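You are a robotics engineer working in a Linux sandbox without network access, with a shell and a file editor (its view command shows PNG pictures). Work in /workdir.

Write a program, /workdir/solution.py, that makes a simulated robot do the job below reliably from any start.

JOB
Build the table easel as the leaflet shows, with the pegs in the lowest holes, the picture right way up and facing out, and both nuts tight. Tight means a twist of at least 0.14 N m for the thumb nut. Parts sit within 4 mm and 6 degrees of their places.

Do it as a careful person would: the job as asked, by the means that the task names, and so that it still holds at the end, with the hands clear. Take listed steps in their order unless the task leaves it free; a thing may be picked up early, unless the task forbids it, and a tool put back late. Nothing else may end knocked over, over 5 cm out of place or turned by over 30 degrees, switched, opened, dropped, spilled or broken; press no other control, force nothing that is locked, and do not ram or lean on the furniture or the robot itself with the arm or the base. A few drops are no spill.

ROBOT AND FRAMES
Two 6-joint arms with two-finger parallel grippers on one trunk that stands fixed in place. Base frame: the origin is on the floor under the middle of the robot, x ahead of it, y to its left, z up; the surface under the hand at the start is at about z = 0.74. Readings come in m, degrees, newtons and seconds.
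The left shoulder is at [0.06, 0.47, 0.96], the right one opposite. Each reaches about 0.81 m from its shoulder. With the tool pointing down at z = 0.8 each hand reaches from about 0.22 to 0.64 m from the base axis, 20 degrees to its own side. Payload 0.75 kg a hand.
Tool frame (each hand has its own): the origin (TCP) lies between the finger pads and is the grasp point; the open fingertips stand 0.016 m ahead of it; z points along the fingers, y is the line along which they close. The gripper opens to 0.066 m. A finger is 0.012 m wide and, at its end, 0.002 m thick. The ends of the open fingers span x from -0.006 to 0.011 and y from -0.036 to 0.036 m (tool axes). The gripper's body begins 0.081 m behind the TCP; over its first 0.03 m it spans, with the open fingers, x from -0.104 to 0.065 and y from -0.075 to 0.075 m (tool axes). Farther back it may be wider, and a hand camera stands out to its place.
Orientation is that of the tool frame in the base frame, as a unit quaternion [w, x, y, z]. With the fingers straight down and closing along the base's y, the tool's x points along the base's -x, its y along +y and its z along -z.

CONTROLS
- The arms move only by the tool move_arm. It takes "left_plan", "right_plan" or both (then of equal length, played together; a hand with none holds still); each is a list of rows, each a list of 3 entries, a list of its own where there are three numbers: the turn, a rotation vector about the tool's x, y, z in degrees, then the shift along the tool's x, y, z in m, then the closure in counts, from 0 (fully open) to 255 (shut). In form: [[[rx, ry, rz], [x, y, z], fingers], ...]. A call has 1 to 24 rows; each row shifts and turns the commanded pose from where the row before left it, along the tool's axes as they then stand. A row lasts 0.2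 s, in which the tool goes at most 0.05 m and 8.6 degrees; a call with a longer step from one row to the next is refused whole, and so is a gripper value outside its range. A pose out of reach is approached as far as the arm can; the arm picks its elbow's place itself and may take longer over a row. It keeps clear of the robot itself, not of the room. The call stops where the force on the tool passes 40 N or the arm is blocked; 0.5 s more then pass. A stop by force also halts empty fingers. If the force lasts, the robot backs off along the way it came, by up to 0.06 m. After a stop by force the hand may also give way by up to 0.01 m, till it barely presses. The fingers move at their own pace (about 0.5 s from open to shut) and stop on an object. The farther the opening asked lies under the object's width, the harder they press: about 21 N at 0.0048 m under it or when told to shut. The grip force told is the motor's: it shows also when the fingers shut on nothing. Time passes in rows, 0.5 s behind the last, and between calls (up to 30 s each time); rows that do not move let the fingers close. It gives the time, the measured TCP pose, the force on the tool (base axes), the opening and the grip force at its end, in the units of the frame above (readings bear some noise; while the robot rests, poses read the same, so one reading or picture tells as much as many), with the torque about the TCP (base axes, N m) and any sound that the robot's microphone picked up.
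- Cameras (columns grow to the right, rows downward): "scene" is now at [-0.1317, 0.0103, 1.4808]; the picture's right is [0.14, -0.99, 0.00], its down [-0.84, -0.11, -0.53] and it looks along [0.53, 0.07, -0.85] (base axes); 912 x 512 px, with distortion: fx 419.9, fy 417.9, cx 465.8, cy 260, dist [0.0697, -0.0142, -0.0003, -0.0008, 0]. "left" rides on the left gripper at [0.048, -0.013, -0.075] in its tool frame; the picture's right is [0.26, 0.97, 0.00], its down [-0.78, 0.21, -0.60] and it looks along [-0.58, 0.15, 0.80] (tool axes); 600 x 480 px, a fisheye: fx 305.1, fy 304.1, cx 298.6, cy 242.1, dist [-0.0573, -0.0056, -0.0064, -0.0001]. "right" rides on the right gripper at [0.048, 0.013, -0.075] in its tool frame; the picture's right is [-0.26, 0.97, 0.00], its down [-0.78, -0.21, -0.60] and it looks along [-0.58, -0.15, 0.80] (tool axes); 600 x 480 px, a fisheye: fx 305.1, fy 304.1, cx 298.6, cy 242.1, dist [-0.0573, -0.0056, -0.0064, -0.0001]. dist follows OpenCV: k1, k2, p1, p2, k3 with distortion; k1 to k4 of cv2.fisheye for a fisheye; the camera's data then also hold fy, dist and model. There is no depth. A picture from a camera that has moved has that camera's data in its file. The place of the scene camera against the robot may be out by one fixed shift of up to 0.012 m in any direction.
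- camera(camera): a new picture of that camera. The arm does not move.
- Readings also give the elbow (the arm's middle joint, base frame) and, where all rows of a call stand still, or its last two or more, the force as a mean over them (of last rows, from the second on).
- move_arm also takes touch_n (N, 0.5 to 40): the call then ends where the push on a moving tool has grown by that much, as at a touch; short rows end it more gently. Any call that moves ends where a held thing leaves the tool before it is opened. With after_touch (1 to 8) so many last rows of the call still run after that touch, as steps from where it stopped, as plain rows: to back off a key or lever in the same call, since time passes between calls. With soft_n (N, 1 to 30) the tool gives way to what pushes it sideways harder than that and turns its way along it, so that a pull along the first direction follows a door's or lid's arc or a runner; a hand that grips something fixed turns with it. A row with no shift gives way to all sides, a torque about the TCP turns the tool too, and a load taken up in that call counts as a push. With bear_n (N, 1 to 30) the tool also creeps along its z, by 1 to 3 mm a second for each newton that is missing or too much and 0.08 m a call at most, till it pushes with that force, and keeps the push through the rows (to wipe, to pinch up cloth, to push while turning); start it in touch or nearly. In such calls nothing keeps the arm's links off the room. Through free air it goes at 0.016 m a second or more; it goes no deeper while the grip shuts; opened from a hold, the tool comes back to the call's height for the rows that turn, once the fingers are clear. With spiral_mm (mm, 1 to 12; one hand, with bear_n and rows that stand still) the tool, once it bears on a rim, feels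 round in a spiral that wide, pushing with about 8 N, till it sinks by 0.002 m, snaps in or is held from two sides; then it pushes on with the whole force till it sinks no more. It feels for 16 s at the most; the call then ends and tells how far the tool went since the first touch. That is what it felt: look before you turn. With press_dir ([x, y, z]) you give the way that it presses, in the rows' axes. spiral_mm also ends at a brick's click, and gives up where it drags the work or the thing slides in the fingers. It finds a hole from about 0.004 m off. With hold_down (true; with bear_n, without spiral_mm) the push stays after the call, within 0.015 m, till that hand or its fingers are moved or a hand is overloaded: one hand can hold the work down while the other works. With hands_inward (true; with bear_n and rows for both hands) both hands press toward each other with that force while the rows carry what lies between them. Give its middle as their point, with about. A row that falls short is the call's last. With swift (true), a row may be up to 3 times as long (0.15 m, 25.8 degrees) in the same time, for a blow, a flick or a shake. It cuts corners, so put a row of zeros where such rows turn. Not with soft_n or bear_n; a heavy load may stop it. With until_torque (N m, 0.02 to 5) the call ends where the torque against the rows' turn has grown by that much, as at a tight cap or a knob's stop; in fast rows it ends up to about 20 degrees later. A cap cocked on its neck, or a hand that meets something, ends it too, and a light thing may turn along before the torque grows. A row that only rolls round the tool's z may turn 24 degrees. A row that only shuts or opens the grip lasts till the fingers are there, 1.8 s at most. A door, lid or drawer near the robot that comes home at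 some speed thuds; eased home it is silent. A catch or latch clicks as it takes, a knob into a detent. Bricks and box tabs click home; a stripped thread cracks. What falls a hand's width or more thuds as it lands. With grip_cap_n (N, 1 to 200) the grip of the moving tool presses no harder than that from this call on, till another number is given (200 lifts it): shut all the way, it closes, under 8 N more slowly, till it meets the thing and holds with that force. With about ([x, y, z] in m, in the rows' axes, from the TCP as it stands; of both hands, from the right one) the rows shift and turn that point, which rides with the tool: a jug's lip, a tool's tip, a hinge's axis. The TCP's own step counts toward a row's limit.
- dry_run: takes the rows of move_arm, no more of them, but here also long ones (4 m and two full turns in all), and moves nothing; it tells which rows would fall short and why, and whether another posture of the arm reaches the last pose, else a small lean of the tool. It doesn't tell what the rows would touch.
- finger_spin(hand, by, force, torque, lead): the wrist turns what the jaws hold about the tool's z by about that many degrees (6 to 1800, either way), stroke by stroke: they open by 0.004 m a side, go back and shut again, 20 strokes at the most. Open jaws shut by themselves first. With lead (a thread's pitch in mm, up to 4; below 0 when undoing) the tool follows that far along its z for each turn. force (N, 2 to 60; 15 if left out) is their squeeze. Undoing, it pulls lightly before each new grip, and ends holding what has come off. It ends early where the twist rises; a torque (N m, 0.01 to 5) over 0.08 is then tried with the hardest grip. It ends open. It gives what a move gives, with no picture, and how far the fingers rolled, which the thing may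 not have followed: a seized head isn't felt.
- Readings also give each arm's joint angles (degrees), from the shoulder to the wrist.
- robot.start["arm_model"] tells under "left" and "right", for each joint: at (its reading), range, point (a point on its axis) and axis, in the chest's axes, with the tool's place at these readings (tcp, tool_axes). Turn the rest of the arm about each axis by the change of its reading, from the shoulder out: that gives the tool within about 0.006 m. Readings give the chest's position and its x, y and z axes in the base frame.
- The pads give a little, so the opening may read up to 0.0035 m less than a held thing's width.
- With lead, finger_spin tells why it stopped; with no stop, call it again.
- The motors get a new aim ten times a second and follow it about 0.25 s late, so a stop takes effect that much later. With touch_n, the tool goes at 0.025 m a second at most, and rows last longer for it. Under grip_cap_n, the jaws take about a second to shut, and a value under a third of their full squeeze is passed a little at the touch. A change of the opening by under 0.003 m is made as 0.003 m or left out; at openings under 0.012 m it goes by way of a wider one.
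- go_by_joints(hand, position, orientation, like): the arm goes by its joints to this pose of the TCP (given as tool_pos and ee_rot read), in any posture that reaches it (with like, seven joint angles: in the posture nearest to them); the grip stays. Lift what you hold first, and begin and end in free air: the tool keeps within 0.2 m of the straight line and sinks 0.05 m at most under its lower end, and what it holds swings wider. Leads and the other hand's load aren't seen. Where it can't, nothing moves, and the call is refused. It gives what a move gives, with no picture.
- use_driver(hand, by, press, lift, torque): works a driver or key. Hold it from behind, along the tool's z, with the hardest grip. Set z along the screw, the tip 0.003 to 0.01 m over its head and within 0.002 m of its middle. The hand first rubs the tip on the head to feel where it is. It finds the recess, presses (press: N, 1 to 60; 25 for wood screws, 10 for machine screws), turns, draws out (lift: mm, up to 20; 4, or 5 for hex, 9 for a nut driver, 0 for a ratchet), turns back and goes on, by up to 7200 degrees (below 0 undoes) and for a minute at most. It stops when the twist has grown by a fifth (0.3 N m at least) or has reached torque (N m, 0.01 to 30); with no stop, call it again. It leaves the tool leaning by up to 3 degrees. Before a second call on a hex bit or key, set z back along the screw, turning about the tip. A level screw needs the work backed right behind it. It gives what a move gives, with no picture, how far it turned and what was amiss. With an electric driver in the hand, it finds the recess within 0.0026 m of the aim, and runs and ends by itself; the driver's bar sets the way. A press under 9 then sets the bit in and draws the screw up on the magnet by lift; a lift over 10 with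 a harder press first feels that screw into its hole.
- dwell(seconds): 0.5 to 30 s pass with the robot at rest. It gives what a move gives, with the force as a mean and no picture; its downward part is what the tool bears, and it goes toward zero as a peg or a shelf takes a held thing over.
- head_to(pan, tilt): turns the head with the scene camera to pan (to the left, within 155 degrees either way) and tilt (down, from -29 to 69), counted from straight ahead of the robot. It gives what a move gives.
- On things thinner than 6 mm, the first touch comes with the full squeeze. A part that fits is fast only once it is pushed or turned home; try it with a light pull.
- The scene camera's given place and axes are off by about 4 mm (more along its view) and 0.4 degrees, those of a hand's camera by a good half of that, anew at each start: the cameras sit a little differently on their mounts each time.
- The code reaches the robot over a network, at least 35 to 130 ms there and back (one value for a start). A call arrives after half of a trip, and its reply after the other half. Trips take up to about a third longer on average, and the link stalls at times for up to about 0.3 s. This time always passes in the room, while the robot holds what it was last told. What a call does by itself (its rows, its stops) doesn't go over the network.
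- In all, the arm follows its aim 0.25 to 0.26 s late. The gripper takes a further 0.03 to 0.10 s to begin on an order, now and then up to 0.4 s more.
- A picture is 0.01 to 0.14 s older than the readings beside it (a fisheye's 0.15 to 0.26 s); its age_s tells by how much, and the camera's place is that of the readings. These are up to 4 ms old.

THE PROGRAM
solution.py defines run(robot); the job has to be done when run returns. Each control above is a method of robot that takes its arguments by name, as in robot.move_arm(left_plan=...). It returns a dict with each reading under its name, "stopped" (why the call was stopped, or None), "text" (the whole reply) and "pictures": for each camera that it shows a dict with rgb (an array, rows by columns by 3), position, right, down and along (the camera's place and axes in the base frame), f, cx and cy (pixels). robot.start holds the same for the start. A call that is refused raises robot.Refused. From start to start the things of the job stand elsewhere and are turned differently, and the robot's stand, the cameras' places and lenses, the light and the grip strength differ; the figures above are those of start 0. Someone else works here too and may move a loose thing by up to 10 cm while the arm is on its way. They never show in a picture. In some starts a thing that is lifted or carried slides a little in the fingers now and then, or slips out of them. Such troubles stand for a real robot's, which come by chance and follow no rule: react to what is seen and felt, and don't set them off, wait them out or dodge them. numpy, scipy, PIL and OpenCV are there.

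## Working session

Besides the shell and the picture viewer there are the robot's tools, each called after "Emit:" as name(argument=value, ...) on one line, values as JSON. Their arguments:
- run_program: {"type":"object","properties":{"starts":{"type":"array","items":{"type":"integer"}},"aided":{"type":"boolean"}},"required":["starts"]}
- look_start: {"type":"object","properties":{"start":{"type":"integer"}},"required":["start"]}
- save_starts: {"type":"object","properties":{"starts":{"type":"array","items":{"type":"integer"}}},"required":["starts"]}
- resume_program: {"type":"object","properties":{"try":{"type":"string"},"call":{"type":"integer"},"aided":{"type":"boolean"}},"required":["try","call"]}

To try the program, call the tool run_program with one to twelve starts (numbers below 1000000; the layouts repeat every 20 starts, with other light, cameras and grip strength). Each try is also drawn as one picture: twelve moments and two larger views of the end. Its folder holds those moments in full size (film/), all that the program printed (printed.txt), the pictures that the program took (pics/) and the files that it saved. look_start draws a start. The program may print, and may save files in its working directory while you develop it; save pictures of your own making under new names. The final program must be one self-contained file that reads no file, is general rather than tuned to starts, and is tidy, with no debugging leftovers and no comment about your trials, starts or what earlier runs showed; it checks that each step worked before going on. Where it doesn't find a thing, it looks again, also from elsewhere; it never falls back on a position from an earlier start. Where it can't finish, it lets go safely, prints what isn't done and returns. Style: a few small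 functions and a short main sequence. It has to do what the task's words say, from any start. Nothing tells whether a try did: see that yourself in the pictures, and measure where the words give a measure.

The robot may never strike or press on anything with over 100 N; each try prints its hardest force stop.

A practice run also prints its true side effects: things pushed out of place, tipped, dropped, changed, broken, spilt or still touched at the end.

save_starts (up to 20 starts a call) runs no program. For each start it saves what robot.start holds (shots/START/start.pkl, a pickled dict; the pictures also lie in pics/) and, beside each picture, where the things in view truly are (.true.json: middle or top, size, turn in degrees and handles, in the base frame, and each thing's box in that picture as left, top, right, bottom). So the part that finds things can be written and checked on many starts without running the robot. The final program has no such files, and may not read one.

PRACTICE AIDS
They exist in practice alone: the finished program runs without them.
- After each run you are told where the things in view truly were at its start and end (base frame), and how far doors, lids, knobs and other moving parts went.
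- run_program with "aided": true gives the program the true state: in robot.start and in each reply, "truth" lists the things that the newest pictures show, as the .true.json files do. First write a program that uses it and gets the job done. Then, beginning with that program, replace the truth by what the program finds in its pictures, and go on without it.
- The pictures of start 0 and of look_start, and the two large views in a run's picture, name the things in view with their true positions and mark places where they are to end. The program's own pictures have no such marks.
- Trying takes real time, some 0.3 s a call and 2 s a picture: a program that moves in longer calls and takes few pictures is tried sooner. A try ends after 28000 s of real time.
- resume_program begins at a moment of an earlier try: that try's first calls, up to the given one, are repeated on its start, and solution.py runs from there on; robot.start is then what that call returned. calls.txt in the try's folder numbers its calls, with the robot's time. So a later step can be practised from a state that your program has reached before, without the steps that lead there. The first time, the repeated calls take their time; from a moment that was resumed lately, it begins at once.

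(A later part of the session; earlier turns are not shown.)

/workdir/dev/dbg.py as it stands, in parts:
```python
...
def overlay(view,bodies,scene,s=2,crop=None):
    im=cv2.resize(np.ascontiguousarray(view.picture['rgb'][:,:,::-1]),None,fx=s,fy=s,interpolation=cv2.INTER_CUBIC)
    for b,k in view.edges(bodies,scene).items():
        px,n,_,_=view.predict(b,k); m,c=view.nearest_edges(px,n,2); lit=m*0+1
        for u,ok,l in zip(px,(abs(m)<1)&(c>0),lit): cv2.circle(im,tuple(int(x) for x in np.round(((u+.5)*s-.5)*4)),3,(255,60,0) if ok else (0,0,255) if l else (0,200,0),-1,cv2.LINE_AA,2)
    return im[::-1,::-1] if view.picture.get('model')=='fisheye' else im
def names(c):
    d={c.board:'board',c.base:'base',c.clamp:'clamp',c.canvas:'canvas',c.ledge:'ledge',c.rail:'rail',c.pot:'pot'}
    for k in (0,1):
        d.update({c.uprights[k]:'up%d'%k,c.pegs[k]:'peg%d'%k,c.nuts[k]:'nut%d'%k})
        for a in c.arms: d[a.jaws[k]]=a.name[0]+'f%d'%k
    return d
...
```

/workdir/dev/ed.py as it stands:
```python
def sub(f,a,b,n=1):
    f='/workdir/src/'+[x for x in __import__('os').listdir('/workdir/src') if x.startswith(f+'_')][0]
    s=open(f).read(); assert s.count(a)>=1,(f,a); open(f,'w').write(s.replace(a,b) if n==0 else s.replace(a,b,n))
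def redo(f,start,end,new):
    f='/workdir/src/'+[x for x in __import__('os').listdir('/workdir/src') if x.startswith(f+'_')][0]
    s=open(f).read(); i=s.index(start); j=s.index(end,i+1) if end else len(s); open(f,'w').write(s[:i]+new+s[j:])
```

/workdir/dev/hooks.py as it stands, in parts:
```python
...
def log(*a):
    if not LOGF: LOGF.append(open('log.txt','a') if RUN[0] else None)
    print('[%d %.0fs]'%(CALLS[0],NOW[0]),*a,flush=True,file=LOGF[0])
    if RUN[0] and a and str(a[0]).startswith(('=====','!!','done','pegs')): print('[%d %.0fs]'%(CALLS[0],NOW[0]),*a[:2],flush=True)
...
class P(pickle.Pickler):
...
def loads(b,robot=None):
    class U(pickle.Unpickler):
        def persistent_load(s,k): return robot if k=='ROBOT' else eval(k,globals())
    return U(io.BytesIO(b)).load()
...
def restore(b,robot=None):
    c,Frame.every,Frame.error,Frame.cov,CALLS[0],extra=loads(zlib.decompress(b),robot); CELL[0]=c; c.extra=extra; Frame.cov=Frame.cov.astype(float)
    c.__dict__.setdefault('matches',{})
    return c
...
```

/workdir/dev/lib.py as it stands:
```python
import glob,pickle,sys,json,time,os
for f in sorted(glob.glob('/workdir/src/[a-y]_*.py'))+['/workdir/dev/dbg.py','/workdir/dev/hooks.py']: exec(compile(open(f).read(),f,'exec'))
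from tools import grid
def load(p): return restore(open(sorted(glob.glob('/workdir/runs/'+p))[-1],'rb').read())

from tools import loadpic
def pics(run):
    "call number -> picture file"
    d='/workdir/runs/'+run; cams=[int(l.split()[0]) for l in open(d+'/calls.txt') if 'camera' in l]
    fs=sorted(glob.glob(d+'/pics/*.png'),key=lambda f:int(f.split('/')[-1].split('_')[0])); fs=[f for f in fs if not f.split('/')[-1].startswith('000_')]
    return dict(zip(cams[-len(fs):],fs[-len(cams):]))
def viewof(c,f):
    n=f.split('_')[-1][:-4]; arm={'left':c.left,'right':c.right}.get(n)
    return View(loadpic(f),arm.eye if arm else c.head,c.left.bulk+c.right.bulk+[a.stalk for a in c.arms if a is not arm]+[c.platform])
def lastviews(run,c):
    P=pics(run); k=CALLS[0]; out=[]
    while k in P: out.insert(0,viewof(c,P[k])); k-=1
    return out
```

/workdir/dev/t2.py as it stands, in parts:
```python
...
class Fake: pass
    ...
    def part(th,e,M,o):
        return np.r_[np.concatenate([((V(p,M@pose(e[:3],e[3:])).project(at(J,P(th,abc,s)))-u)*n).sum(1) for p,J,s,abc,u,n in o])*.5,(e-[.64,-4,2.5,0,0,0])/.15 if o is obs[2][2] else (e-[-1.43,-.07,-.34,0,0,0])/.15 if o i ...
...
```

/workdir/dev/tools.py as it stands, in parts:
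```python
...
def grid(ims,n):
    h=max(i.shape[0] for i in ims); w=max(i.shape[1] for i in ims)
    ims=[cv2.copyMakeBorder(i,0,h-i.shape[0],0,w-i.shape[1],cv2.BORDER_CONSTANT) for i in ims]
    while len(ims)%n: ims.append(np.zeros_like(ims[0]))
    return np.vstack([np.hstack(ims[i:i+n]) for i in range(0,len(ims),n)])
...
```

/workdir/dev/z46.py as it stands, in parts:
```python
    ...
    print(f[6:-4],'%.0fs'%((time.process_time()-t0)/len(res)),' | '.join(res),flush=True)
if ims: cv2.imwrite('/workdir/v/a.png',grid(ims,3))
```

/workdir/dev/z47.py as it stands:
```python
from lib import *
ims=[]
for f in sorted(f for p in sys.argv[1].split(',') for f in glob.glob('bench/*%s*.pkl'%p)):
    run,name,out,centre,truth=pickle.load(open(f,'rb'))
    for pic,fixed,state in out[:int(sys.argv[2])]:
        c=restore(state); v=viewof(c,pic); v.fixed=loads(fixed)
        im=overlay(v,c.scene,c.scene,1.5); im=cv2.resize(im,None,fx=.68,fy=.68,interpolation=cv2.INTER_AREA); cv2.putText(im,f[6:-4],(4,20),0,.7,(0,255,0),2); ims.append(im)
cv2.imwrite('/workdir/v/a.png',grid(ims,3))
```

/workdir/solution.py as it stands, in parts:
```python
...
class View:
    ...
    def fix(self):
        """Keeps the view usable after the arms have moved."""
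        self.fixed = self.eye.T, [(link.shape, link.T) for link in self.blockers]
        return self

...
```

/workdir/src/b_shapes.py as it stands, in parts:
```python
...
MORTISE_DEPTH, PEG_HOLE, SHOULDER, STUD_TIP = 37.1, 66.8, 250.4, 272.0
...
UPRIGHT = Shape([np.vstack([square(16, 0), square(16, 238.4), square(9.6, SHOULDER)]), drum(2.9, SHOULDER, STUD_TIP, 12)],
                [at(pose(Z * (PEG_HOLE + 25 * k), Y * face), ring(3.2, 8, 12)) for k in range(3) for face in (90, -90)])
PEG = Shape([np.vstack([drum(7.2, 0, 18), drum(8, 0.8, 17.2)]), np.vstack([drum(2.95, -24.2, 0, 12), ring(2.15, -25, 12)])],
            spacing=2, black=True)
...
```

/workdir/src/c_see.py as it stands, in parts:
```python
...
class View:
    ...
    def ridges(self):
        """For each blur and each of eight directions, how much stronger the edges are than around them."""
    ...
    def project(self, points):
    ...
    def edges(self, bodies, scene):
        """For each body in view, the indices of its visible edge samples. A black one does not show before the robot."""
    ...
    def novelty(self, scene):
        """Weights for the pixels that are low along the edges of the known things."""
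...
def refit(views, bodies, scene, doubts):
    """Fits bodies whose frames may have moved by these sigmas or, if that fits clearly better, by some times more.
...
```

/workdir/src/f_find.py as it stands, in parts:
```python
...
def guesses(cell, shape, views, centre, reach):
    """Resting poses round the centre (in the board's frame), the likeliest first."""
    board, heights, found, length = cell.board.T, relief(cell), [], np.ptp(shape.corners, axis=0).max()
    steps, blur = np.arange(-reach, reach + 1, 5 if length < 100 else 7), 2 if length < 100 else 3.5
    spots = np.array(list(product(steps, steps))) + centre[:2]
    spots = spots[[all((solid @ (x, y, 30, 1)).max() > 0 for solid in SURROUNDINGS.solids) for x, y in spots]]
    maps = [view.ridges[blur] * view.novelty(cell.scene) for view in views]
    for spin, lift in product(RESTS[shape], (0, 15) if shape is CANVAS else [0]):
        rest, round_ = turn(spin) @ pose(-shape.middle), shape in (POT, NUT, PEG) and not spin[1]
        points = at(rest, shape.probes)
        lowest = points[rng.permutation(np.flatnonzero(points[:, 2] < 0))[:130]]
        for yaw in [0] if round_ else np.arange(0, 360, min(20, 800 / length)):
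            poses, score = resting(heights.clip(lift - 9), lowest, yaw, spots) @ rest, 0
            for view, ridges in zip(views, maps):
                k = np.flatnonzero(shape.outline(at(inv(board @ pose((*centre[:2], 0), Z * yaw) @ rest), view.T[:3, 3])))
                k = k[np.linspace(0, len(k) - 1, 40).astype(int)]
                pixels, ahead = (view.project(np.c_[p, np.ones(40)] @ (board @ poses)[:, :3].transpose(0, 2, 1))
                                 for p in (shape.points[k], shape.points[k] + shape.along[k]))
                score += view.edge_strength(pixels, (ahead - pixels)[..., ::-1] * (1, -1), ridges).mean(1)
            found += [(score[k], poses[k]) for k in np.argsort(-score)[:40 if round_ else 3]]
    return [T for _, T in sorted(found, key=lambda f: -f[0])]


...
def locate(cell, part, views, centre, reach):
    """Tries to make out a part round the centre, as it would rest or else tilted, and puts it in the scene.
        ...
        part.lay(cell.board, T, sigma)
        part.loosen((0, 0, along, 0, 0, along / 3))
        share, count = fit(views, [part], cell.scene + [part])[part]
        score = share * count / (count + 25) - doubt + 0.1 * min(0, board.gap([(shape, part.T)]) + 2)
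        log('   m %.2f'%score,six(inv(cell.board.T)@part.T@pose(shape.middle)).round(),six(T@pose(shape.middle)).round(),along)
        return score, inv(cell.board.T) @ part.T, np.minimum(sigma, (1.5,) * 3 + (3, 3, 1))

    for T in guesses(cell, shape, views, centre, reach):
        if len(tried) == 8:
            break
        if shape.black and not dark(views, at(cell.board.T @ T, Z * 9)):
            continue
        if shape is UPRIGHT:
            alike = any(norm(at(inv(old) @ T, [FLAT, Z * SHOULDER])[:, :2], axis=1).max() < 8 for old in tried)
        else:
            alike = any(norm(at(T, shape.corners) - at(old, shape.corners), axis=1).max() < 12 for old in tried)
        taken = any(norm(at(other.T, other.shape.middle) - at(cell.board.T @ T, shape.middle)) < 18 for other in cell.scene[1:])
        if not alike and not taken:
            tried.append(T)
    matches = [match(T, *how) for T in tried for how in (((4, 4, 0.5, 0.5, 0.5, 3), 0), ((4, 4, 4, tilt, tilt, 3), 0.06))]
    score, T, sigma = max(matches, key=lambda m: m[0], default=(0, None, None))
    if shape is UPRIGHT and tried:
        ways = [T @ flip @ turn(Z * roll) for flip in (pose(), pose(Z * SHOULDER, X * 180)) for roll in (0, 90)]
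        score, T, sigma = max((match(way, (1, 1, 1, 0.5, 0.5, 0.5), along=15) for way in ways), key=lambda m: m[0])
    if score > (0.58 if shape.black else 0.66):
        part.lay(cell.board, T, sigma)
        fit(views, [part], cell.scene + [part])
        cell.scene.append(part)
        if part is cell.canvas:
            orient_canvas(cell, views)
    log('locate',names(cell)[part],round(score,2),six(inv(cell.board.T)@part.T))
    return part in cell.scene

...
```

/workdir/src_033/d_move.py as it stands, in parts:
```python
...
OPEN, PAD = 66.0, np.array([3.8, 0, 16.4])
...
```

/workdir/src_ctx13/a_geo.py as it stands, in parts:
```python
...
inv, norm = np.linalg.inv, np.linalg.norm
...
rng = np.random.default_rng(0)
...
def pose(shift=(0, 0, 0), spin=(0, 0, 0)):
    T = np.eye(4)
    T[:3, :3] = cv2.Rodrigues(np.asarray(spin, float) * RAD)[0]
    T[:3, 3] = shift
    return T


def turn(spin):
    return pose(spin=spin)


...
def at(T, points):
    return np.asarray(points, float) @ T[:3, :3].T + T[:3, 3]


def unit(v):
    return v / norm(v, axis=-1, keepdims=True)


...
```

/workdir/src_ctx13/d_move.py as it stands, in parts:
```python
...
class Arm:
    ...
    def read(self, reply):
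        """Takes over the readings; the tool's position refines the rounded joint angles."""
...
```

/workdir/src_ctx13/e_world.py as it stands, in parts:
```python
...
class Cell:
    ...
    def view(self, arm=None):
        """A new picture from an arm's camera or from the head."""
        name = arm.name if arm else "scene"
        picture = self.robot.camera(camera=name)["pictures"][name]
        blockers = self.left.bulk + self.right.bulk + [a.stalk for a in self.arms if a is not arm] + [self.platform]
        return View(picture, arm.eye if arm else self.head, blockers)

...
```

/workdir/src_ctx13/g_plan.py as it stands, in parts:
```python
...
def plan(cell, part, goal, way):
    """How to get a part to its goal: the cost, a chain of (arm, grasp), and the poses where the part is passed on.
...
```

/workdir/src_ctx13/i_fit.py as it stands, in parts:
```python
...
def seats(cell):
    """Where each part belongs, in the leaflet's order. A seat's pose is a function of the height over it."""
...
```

```bash
cd /workdir/dev; export OMP_NUM_THREADS=1; cat > z48.py <<'E'
from lib import *
import lib
from tools import view as pin
ims=[]
for f in sorted(glob.glob('bench/*_up*.pkl')):
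    run,name,out,centre,truth=pickle.load(open(f,'rb')); views=[]
    for pic,fixed,state in out[:2]:
        c=restore(state); part={v:b for b,v in names(c).items()}[name]
        v=viewof(c,pic); v.fixed=loads(fixed); views.append(v)
    lib.log=lambda *a:0
    ok=locate(c,part,views,centre,140)
    v=max(views,key=lambda v:len(v.edges([part],c.scene).get(part,[])))
    im=overlay(v,[part],c.scene,2); px=v.project(at(part.T,part.shape.corners)); px=(v.size-px)*2
    a=np.clip(px.min(0)-30,0,None).astype(int); b=(px.max(0)+30).astype(int); im=im[a[1]:b[1],a[0]:b[0]]; s=460/max(im.shape[:2])
    im=cv2.resize(im,None,fx=s,fy=s,interpolation=cv2.INTER_AREA); cv2.putText(im,f[6:-4],(4,20),0,.6,(0,255,0),2); ims.append(im)
    print(f,ok,end=' ')
    seat=seats(c)[part]; goal=seat.pose(0)
    try:
        cost,legs,spots=plan(c,part,goal,goal[:3,2]*(seat.entry+15)); print(round(cost,1),[(a.name,at(g.T,PAD).round(),round(g.cost)) for a,g in legs],flush=True)
    except Trouble as e: print(e)
cv2.imwrite('/workdir/v/a.png',grid(ims,4))
E
python z48.py
```

```text
bench/030_4_up0_138.pkl True 16.9 [('left', array([ -5.,   0., 134.]), 5)]
bench/031_22_up1_262.pkl True 10.9 [('left', array([ -0.,  -5., 135.]), 6)]
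bench/039_41_up0_180.pkl True 13.6 [('right', array([-4.,  0., 98.]), 9)]
bench/039_42_up0_146.pkl True 23.1 [('left', array([  4.,   0., 132.]), 5), ('right', array([-4.,  0., 98.]), 4)]
bench/039_42_up1_268.pkl True 11.2 [('left', array([  5.,   0., 134.]), 6)]
bench/039_43_up0_178.pkl True 13.9 [('right', array([ -5.,   0., 134.]), 10)]
bench/039_44_up0_138.pkl True 18.1 [('left', array([  5.,   0., 134.]), 7)]
bench/039_45_up1_306.pkl True 13.4 [('left', array([  4.,   0., 132.]), 8)]
bench/039_47_up1_303.pkl True 9.8 [('left', array([  5.,   0., 134.]), 5)]
bench/039_50_up0_136.pkl False 10.7 [('left', array([  5.,   0., 134.]), 5)]
bench/039_52_up0_197.pkl True 26.5 [('left', array([ -0.,  -4., 132.]), 5), ('right', array([-5.,  0., 99.]), 6)]
bench/039_52_up1_320.pkl True 13.1 [('left', array([ 5.,  0., 99.]), 7)]
```

View /workdir/v/a.png

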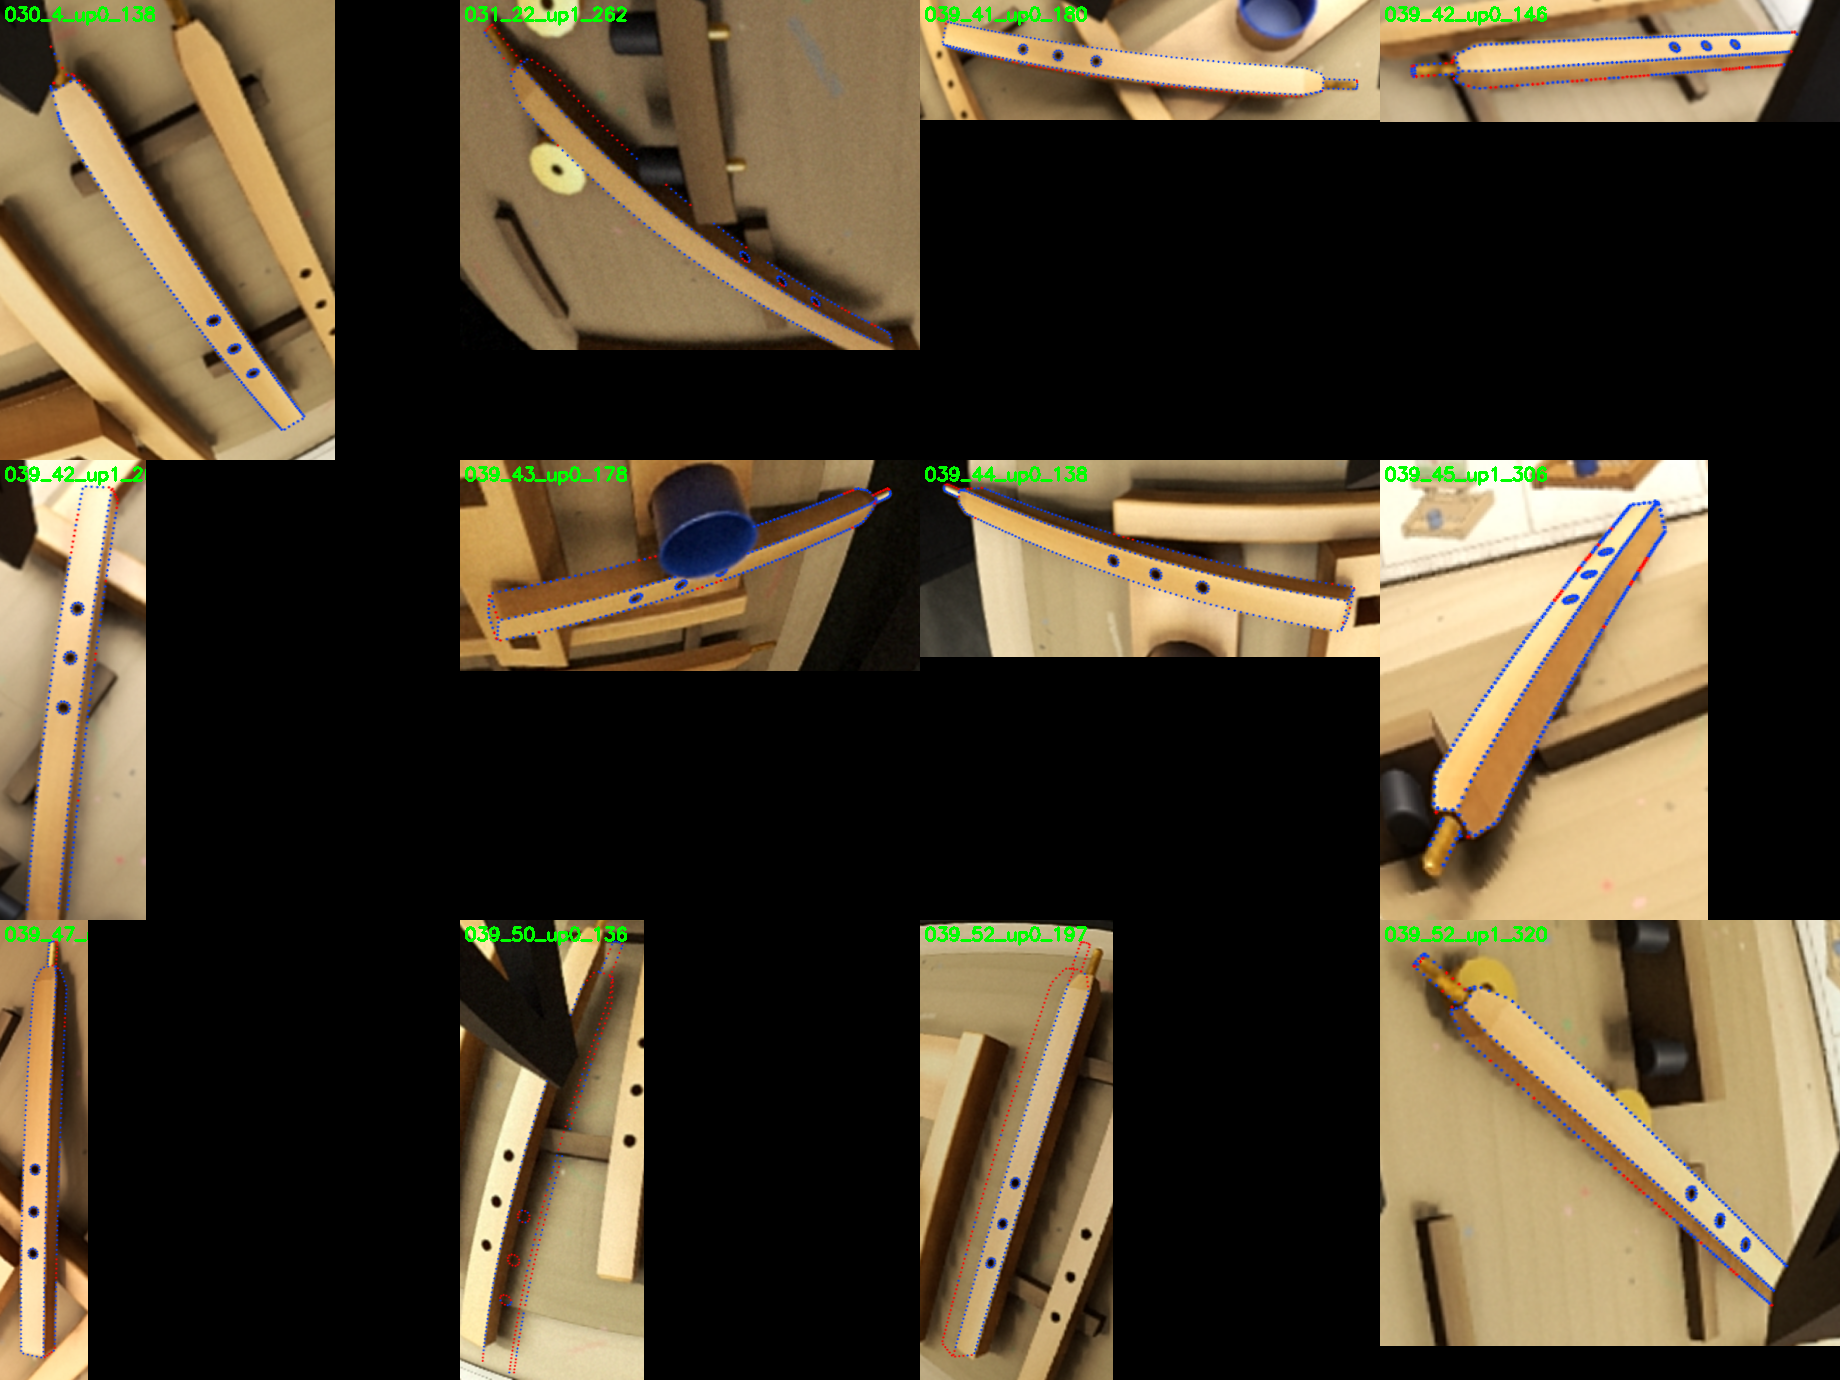

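```bash
cd /workdir/dev; export OMP_NUM_THREADS=1; python - <<'E'
from ed import *
sub('f',"spots = np.array(list(product(steps, steps))) + centre[:2]","spots = rng.normal(list(product(steps, steps)), length / 100) + centre[:2]")
sub('f',"min(20, 800 / length)","min(20, 650 / length)")
sub('f',"if len(tried) == 8:","if len(tried) == 12:")
E
(python z46.py _up,_up,_up > o1.txt 2>&1 &  python z46.py canvas,canvas,clamp,ledge_1,ledge_7,peg,peg,peg,nut,pot > o2.txt 2>&1; wait); cat o1.txt o2.txt
```

```text
030_4_up0_138 16s FOUND 0.91 [-1.  6. -1.]
030_4_up0_138 15s FOUND 0.91 [-1.  6. -1.]
030_4_up0_138 15s FOUND 0.91 [-1.  6. -1.]
031_22_up1_262 15s FOUND 0.72 [ 0.  7. -0.]
031_22_up1_262 15s FOUND 0.70 [ 0.  7. -0.]
031_22_up1_262 15s FOUND 0.72 [ 0.  7. -0.]
039_41_up0_180 16s FOUND 0.85 [ 2.  7. -1.]
039_41_up0_180 15s FOUND 0.86 [ 2.  7. -1.]
039_41_up0_180 15s FOUND 0.85 [ 2.  7. -1.]
039_42_up0_146 15s FOUND 0.86 [-2.  1. -0.]
039_42_up0_146 16s FOUND 0.86 [-2.  1. -0.]
039_42_up0_146 16s FOUND 0.86 [-2.  1. -0.]
039_42_up1_268 15s FOUND 0.81 [  9. -21.   2.]
039_42_up1_268 15s FOUND 0.90 [-2.  1. -1.]
039_42_up1_268 15s FOUND 0.90 [-2.  1. -1.]
039_43_up0_178 15s FOUND 0.85 [-2. -3.  0.]
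039_43_up0_178 15s FOUND 0.86 [-2. -3.  0.]
039_43_up0_178 14s FOUND 0.87 [-2. -3.  0.]
039_44_up0_138 15s FOUND 0.92 [-3. -1. -1.]
039_44_up0_138 14s FOUND 0.91 [-3. -1. -1.]
039_44_up0_138 14s FOUND 0.91 [-3. -1. -1.]
039_45_up1_306 12s FOUND 0.87 [-4. -6. -3.]
039_45_up1_306 12s FOUND 0.88 [-4. -6. -3.]
039_45_up1_306 12s FOUND 0.87 [-4. -6. -3.]
039_47_up1_303 13s FOUND 0.89 [ 0. -2. -1.]
039_47_up1_303 13s FOUND 0.89 [ 0. -2. -1.]
039_47_up1_303 13s FOUND 0.89 [ 0. -2. -1.]
039_50_up0_136 13s FOUND 0.80 [-2.  6.  1.]
039_50_up0_136 14s FOUND 0.80 [-2.  6.  1.]
039_50_up0_136 16s FOUND 0.77 [-2.  7.  1.]
039_52_up0_197 15s - 0.46 
039_52_up0_197 16s - 0.44 
039_52_up0_197 16s - 0.45 
039_52_up1_320 16s FOUND 0.90 [ 1.  3. -1.]
039_52_up1_320 16s FOUND 0.89 [ 1.  3. -1.]
039_52_up1_320 16s FOUND 0.89 [ 1.  3. -1.]
031_25_nut0_863 5s FOUND 0.83 [ 2. -0. -3.]
031_34_clamp_611 15s FOUND 0.83 [-7. -3.  0.]
032_26_nut1_1276 5s FOUND 0.85 [ 1. -4. -1.]
034_30_canvas_487 20s FOUND 0.82 [-2.  5. -1.]
034_30_canvas_487 19s FOUND 0.80 [-2.  5. -1.]
037_30_canvas_487 20s FOUND 0.74 [-2.  5. -1.]
037_30_canvas_487 22s FOUND 0.73 [-2.  5. -1.]
038_30_canvas_487 18s - 0.57 
038_30_canvas_487 19s - 0.56 
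039_41_pot_94 5s FOUND 0.68 [ 3.  6. -1.]
039_45_pot_125 4s FOUND 0.79 [-4. -7. -2.]
039_50_canvas_1564 21s FOUND 0.80 [-2.  6.  1.]
039_50_canvas_1564 21s FOUND 0.80 [-1.  6.  1.]
039_50_ledge_1425 17s FOUND 0.94 [-0.  6.  1.]
039_50_peg1_1299 5s FOUND 0.73 [-4.  6.  1.]
039_50_peg1_1299 5s FOUND 0.73 [-4.  5. -0.]
039_50_peg1_1299 5s FOUND 0.72 [-4.  5. -0.]
039_52_canvas_914 21s FOUND 0.75 [-4.  3. -0.]
039_52_canvas_914 17s FOUND 0.77 [-5.  3. -0.]
039_52_canvas_986 18s FOUND 0.82 [-4.  3. -1.]
039_52_canvas_986 17s FOUND 0.82 [-4.  3. -1.]
039_52_ledge_759 14s FOUND 0.91 [-2.  6. -1.]
039_52_peg0_423 4s FOUND 0.65 [2. 3. 2.]
039_52_peg0_423 4s FOUND 0.62 [2. 3. 2.]
039_52_peg0_423 4s FOUND 0.65 [2. 3. 2.]
039_52_pot_102 4s FOUND 0.76 [ 1.  3. -1.]
```

```bash
cd /workdir/dev; sleep 5; cat o1.txt | tail -3
```

```text
039_52_up1_320 16s FOUND 0.90 [ 1.  3. -1.]
039_52_up1_320 16s FOUND 0.89 [ 1.  3. -1.]
039_52_up1_320 16s FOUND 0.89 [ 1.  3. -1.]
```

```bash
cd /workdir/dev; export OMP_NUM_THREADS=1; python - <<'E'
from ed import *
sub('f',"""        ways = [T @ flip @ turn(Z * roll) for flip in (pose(), pose(Z * SHOULDER, X * 180)) for roll in (0, 90)]
""","""        flips = pose(), pose(Z * SHOULDER, X * 180)
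        ways = [T @ flip @ pose(Z * shift, Z * roll) for flip, shift, roll in product(flips, (-25, 0, 25), (0, 90))]
""")
sub('f',"along=15)","along=10)")
E
V=1 python z46.py 52_up0 | awk 'NR%2==1' | cut -c1-150 | head -14; python z47.py 52_up0,038_30 2
```

```text
   m 0.03 [ 23. 228.  17.  57. -77. -56.] [ 33. 233.  17.  56. -77. -57.] 0
   m 0.33 [-157.  209.   27.  -60.   56.   48.] [-155.  207.   27.  -58.   58.   46.] 0
   m 0.26 [-162.  188.   26.  -65.   54.   59.] [-161.  194.   26.  -60.   58.   52.] 0
   m 0.46 [-22. 148.  19.  71. -68. -70.] [-26. 158.  20.  68. -72. -72.] 0
   m 0.47 [-32. 180.  21.  69.  70.  70.] [-37. 180.  20.  69.  69.  69.] 0
   m 0.27 [  60.   97.   59.    6. -123.  -94.] [  61.   89.   59.    9. -121.  -93.] 0
   m 0.25 [ 54. 230.  18.  69.  75.  61.] [ 63. 234.  18.  69.  75.  60.] 0
   m 0.35 [-157.  220.   26.  -92.   55.   59.] [-154.  227.   27.  -88.   60.   54.] 0
   m 0.35 [ -85.  148.   18. -131.  -17.  119.] [ -86.  150.   18. -132.  -17.  119.] 0
   m 0.14 [-81. 228.  16.  67. -76. -58.] [-93. 234.  17.  67. -78. -57.] 0
   m 0.39 [  85.   17.   57.    4. -109. -124.] [  83.   39.   56.    4. -110. -123.] 0
   m 0.28 [-163.  184.   25.  -67.   53.   57.] [-158.  189.   25.  -60.   58.   49.] 0
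   m 0.69 [-21. 157.  26.  83. -59. -84.] [  4. 157.  26.  80. -62. -81.] 10
   m 0.68 [-21. 157.  26.  83. -59. -83.] [-21. 157.  26.  80. -62. -81.] 10
```

View /workdir/v/a.png

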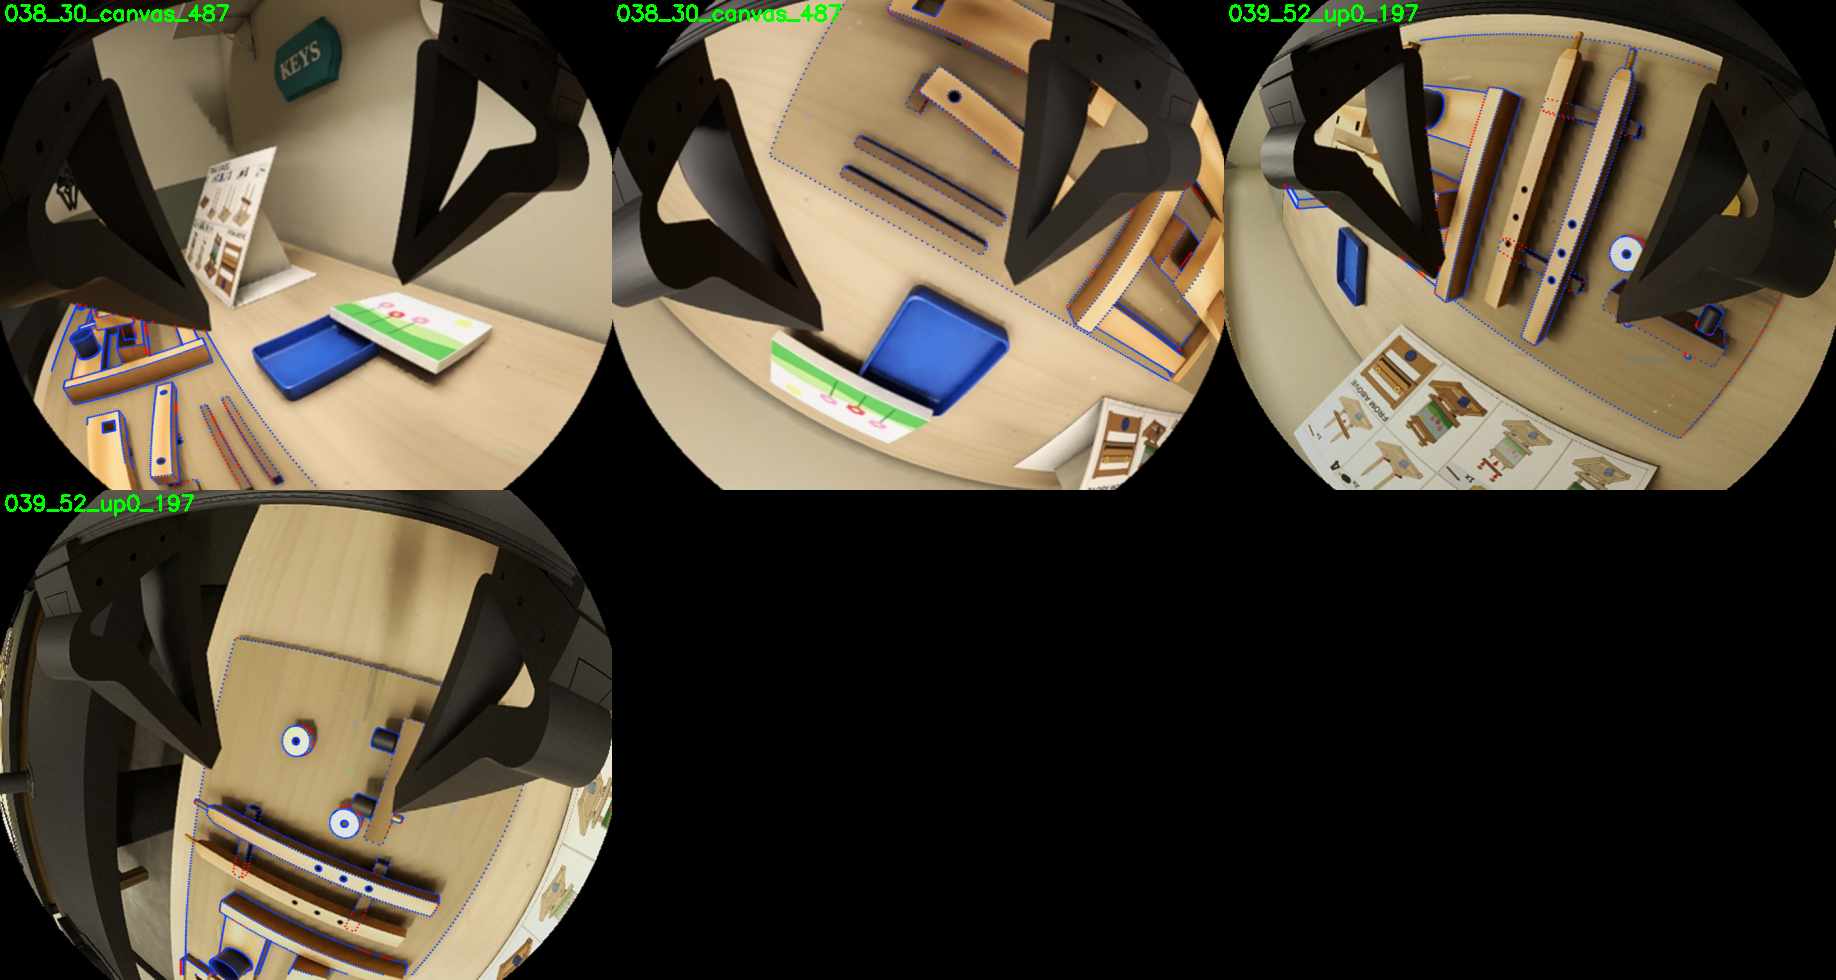

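```bash
cd /workdir/dev; export OMP_NUM_THREADS=1; python - <<'E'
from ed import *
sub('f',"steps, blur = np.arange(-reach, reach + 1, 5 if length < 100 else 7), 2 if length < 100 else 3.5","steps = np.arange(-reach, reach + 1, 5 if length < 100 else 6)")
sub('f',"maps = [view.ridges[blur] * view.novelty(cell.scene) for view in views]","maps = [(view.ridges[2] + view.ridges[3.5] * 0.4 * (length > 100)) * view.novelty(cell.scene) for view in views]")
E
(python z46.py _up,_up > o1.txt 2>&1 &  python z46.py canvas,canvas,clamp,ledge_1,ledge_7,52_up0,52_up0,50_up0 > o2.txt 2>&1; wait); cat o1.txt o2.txt
```

```text
030_4_up0_138 23s FOUND 0.91 [-1.  6. -1.]
030_4_up0_138 20s FOUND 0.91 [-1.  6. -1.]
031_22_up1_262 20s FOUND 0.73 [ 0.  7. -0.]
031_22_up1_262 21s FOUND 0.72 [ 0.  7. -0.]
039_41_up0_180 20s FOUND 0.83 [ 2.  7. -1.]
039_41_up0_180 22s FOUND 0.83 [ 2.  7. -1.]
039_42_up0_146 22s FOUND 0.86 [-2.  1. -0.]
039_42_up0_146 21s FOUND 0.86 [-2.  1. -0.]
039_42_up1_268 21s FOUND 0.89 [-2.  1. -1.]
039_42_up1_268 22s FOUND 0.90 [-2.  1. -1.]
039_43_up0_178 22s FOUND 0.87 [-2. -3.  0.]
039_43_up0_178 21s FOUND 0.86 [-2. -3.  0.]
039_44_up0_138 22s FOUND 0.91 [-3. -1. -1.]
039_44_up0_138 22s FOUND 0.91 [-3. -1. -1.]
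039_45_up1_306 18s FOUND 0.87 [-4. -6. -3.]
039_45_up1_306 18s FOUND 0.88 [-4. -6. -3.]
039_47_up1_303 21s FOUND 0.89 [ 0. -2. -1.]
039_47_up1_303 19s FOUND 0.89 [ 0. -2. -1.]
039_50_up0_136 20s FOUND 0.73 [-2.  6.  1.]
039_50_up0_136 20s FOUND 0.80 [-2.  6.  1.]
039_52_up0_197 21s FOUND 0.93 [ 1.  5. -1.]
039_52_up0_197 19s FOUND 0.93 [ 1.  5. -1.]
039_52_up1_320 20s FOUND 0.90 [ 1.  3. -1.]
039_52_up1_320 20s FOUND 0.89 [ 1.  3. -1.]
031_34_clamp_611 21s FOUND 0.83 [-7. -3.  0.]
034_30_canvas_487 28s FOUND 0.82 [-2.  5. -1.]
034_30_canvas_487 28s FOUND 0.82 [-2.  5. -1.]
037_30_canvas_487 28s FOUND 0.74 [-2.  5. -1.]
037_30_canvas_487 31s FOUND 0.74 [-2.  5. -1.]
038_30_canvas_487 28s FOUND 0.86 [-3.  5. -0.]
038_30_canvas_487 29s FOUND 0.87 [-3.  5. -0.]
039_50_canvas_1564 30s FOUND 0.75 [-1.  6.  1.]
039_50_canvas_1564 30s FOUND 0.74 [-1.  6.  1.]
039_50_ledge_1425 23s FOUND 0.88 [-0.  6.  1.]
039_50_up0_136 20s FOUND 0.80 [-2.  6.  1.]
039_52_canvas_914 30s FOUND 0.78 [-5.  3. -0.]
039_52_canvas_914 31s FOUND 0.76 [-5.  3. -0.]
039_52_canvas_986 27s FOUND 0.82 [-4.  3. -1.]
039_52_canvas_986 27s FOUND 0.82 [-4.  3. -1.]
039_52_ledge_759 22s FOUND 0.91 [-2.  6. -1.]
039_52_up0_197 21s FOUND 0.93 [ 1.  5. -1.]
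039_52_up0_197 21s FOUND 0.93 [ 1.  5. -1.]
```

```bash
cd /workdir/dev; export OMP_NUM_THREADS=1; python - <<'E'
from ed import *
sub('f',"if score > (0.58 if shape.black else 0.66):","if score > {PEG: 0.58, UPRIGHT: 0.7}.get(shape, 0.66):")
E
cat > z49.py <<'E'
# survey regression
from lib import *
import lib
for d in sorted(f for p in sys.argv[1:] for f in glob.glob('/workdir/runs/'+p)):
    run=d.split('/')[-1]; P=pics(run); views=[]; res=[]
    old=[l.split() for l in open(d+'/log.txt') if ' locate ' in l]
    ref=restore(open(glob.glob(d+'/snap_*_survey.pkl')[0],'rb').read()); end=CALLS[0]
    R={n:at(inv(ref.board.T)@b.T,b.shape.middle) for b,n in names(ref).items()}; RT={n:inv(ref.board.T)@b.T for b,n in names(ref).items()}
    t0=time.process_time()
    for f in sorted(glob.glob(d+'/pre_*.pkl')):
        k=int(f[-8:-4])
        if k>end: break
        c=restore(open(f,'rb').read()); arms,groups=c.extra
        if len(groups)!=2: continue
        v=viewof(c,P[k+1])
        for bodies,doubts in groups: refit([v],bodies,c.scene,doubts)
        views.append(v.fix())
        if len(views)==6:
            for part,reach in ([(c.pot,150)]+[(n,130) for n in c.nuts] if arms[0] is c.left else [(c.ledge,70),(c.rail,70)]):
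                centre=part.nominal[:3,3]; views.sort(key=lambda view:-unit(at(inv(view.T)@c.board.T,centre))[2])
                LAST=[]; lib.log=lambda *a:LAST.append(a); n=names(c)[part]
                ok=locate(c,part,views[:4],centre,reach); m=at(inv(c.board.T)@part.T,part.shape.middle)
                e=min(norm(m-R[x]) for x in R if x[:3]==n[:3]); ax=(inv(RT[n])@inv(c.board.T)@part.T)
                o=[x[4] for x in old if x[3]==n][0]
                res.append('%s %s%.2f/%s%s'%(n,'' if ok else 'MISS ',LAST[-1][2],o,' ERR %.0f'%e if ok and e>2.5 else ' TURN' if ok and (ax[2,2]<.9 or n=='ledge' and ax[0,0]<.9) else ''))
            views=[]
    print(run,'%.0fs'%(time.process_time()-t0),' | '.join(res),flush=True)
E
(python z49.py '033_*' > o1.txt 2>&1 & python z49.py '032_*' > o2.txt 2>&1; wait); cat o1.txt o2.txt
```

```text
Traceback (most recent call last):
  File "/workdir/dev/z49.py", line 6, in <module>
    old=[l.split() for l in open(d+'/log.txt') if ' locate ' in l]
                            ~~~~^^^^^^^^^^^^^^
FileNotFoundError: [Errno 2] No such file or directory: '/workdir/runs/033_start61/log.txt'
032_start24 0s 
032_start26 0s 
032_start29 0s 
032_start30 0s 
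032_start32 0s 
032_start36 0s 
032_start38 0s 
032_start39 0s 
032_start40 0s 
032_start48 0s 
032_start53 0s 
032_start54 0s 
```

```bash
cd /workdir/dev; export OMP_NUM_THREADS=1; grep -m8 look ../runs/032_start24/log.txt; grep -m8 look ../runs/039_start41/log.txt; ls ../runs/032_start24 | grep -E "pre|survey" | head -5; ls ../runs/031_start22 | grep -E "pre|survey" | head -5
```

```text
[12 23s] look ['l'] lf0+lf1 0.80
[16 29s] look ['l'] lf0+lf1 0.79
[20 35s] look ['l'] lf0+lf1 0.79
[25 49s] look ['l'] lf0+lf1 0.79
[29 57s] look ['l'] lf0+lf1 0.75
[34 66s] look ['l'] lf0+lf1 0.77
[41 95s] look ['r'] rf0+rf1 0.77
[47 111s] look ['r'] rf0+rf1 0.71
[12 22s] look ['l'] lf0+lf1 0.75 easel 0.83
[16 30s] look ['l'] lf0+lf1 0.71 easel 0.89
[21 40s] look ['l'] lf0+lf1 0.77 easel 0.83
[26 50s] look ['l'] lf0+lf1 0.66 easel 0.86
[30 59s] look ['l'] lf0+lf1 0.75 easel 0.88
[35 73s] look ['l'] lf0+lf1 0.77 easel 0.83
[41 96s] look ['l'] 
[45 102s] look ['l'] 
pre_0011.pkl
pre_0015.pkl
pre_0019.pkl
pre_0024.pkl
pre_0028.pkl
pre_0011.pkl
pre_0017.pkl
pre_0021.pkl
pre_0025.pkl
pre_0031.pkl
```

```bash
cd /workdir/dev; export OMP_NUM_THREADS=1; sed -i 's/        if len(groups)!=2: continue/        if not groups: continue/; s/^        views.append(v.fix())/        if len(groups)==1: fit([v],c.scene,c.scene)\n        views.append(v.fix())/' z49.py
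(python z49.py '039_*' '031_start2*' > o1.txt 2>&1 & python z49.py '032_*' > o2.txt 2>&1; wait); cat o1.txt o2.txt
```

```text
Still running in the background as job /tmp/bash_jobs.1000/ca656447e975 (pid 31225).
```

```bash
cd /workdir/dev; cat o1.txt o2.txt
```

```text
031_start20 50s pot 0.72/0.72 ERR 4 | nut0 0.70/0.7 ERR 3 | nut1 MISS 0.65/0.66 | ledge 0.92/0.92 | rail 0.86/0.86
031_start21 46s pot 0.79/0.78 ERR 3 | nut0 0.81/0.85 ERR 5 | nut1 0.85/0.82 ERR 5 | ledge 0.91/0.91 | rail 0.81/0.81
031_start22 48s pot 0.67/0.66 | nut0 0.69/0.69 ERR 3 | nut1 0.68/0.69 ERR 3 | ledge 0.92/0.93 | rail 0.91/0.91
031_start23 47s pot 0.68/0.66 | nut0 0.71/0.7 | nut1 MISS 0.42/0.66 | ledge 0.89/0.88 | rail 0.85/0.85
031_start25 47s pot 0.77/0.66 | nut0 0.81/0.76 ERR 3 | nut1 MISS 0.63/0.66 | ledge 0.95/0.95 | rail 0.95/0.95
031_start27 46s pot 0.73/0.74 | nut0 0.85/0.85 ERR 3 | nut1 0.82/0.81 | ledge 0.83/0.83 | rail 0.78/0.72
031_start28 47s pot 0.73/0.66 ERR 4 | nut0 0.82/0.83 ERR 4 | nut1 0.83/0.83 ERR 4 | ledge 0.92/0.93 | rail 0.91/0.91
039_start41 45s pot 0.73/0.74 ERR 3 | nut0 MISS 0.47/0.81 | nut1 0.81/0.66 | ledge 0.91/0.91 | rail 0.89/0.89
039_start42 50s pot 0.80/0.8 | nut0 0.87/0.87 | nut1 0.82/0.82 | ledge 0.90/0.9 | rail 0.92/0.92
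039_start43 47s pot 0.71/0.7 | nut0 0.80/0.81 | nut1 MISS 0.50/0.66 | ledge 0.88/0.88 | rail 0.91/0.9
039_start44 49s pot 0.76/0.74 | nut0 0.83/0.83 | nut1 0.78/0.78 | ledge 0.93/0.93 | rail 0.86/0.86
039_start45 50s pot 0.68/0.67 ERR 3 | nut0 0.70/0.71 ERR 5 | nut1 0.70/0.66 ERR 3 | ledge 0.92/0.92 | rail 0.91/0.9
039_start47 47s pot 0.72/0.71 ERR 6 | nut0 0.73/0.73 ERR 4 | nut1 0.72/0.66 ERR 4 | ledge 0.88/0.89 | rail 0.84/0.77
039_start50 46s pot 0.81/0.81 | nut0 0.84/0.83 | nut1 0.79/0.79 | ledge 0.96/0.96 | rail 0.83/0.75
039_start52 48s pot 0.70/0.7 | nut0 0.79/0.8 | nut1 MISS 0.20/0.66 | ledge 0.90/0.9 | rail 0.90/0.82
032_start24 49s pot 0.77/0.77 | nut0 0.83/0.83 | nut1 0.79/0.79 | ledge 0.88/0.89 | rail 0.92/0.92
032_start26 48s pot MISS 0.60/0.66 | nut0 0.69/0.79 | nut1 MISS 0.37/0.68 | ledge 0.75/0.76 | rail 0.89/0.89
032_start29 45s pot MISS 0.65/0.66 | nut0 0.80/0.76 ERR 4 | nut1 0.79/0.74 ERR 4 | ledge MISS 0.56/0.66 | rail MISS 0.53/0.66
032_start30 46s pot 0.74/0.73 | nut0 0.85/0.86 | nut1 0.81/0.79 | ledge 0.92/0.93 | rail 0.84/0.79
032_start32 50s pot 0.69/0.72 | nut0 0.81/0.8 | nut1 0.79/0.81 | ledge 0.87/0.87 | rail 0.90/0.86
032_start36 48s pot 0.75/0.77 ERR 7 | nut0 0.83/0.82 ERR 6 | nut1 MISS 0.38/0.77 | ledge 0.89/0.89 | rail 0.74/0.74
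032_start38 48s pot 0.74/0.74 | nut0 0.81/0.81 | nut1 0.79/0.79 | ledge MISS 0.63/0.66 | rail 0.74/0.73
032_start39 50s pot 0.78/0.79 | nut0 0.85/0.85 | nut1 0.77/0.78 | ledge 0.89/0.9 | rail 0.83/0.83
032_start40 47s pot 0.67/0.67 | nut0 0.68/0.68 | nut1 MISS 0.60/0.66 | ledge 0.91/0.9 | rail 0.84/0.84
032_start48 47s pot 0.72/0.66 ERR 3 | nut0 0.85/0.83 ERR 4 | nut1 0.82/0.8 ERR 3 | ledge MISS 0.56/0.66 | rail MISS 0.54/0.66
032_start53 46s pot 0.75/0.76 | nut0 0.73/0.73 | nut1 MISS 0.50/0.66 | ledge 0.93/0.93 | rail 0.93/0.92
032_start54 47s pot 0.77/0.76 | nut0 0.87/0.86 ERR 3 | nut1 0.81/0.81 ERR 3 | ledge 0.89/0.89 | rail 0.91/0.91
```

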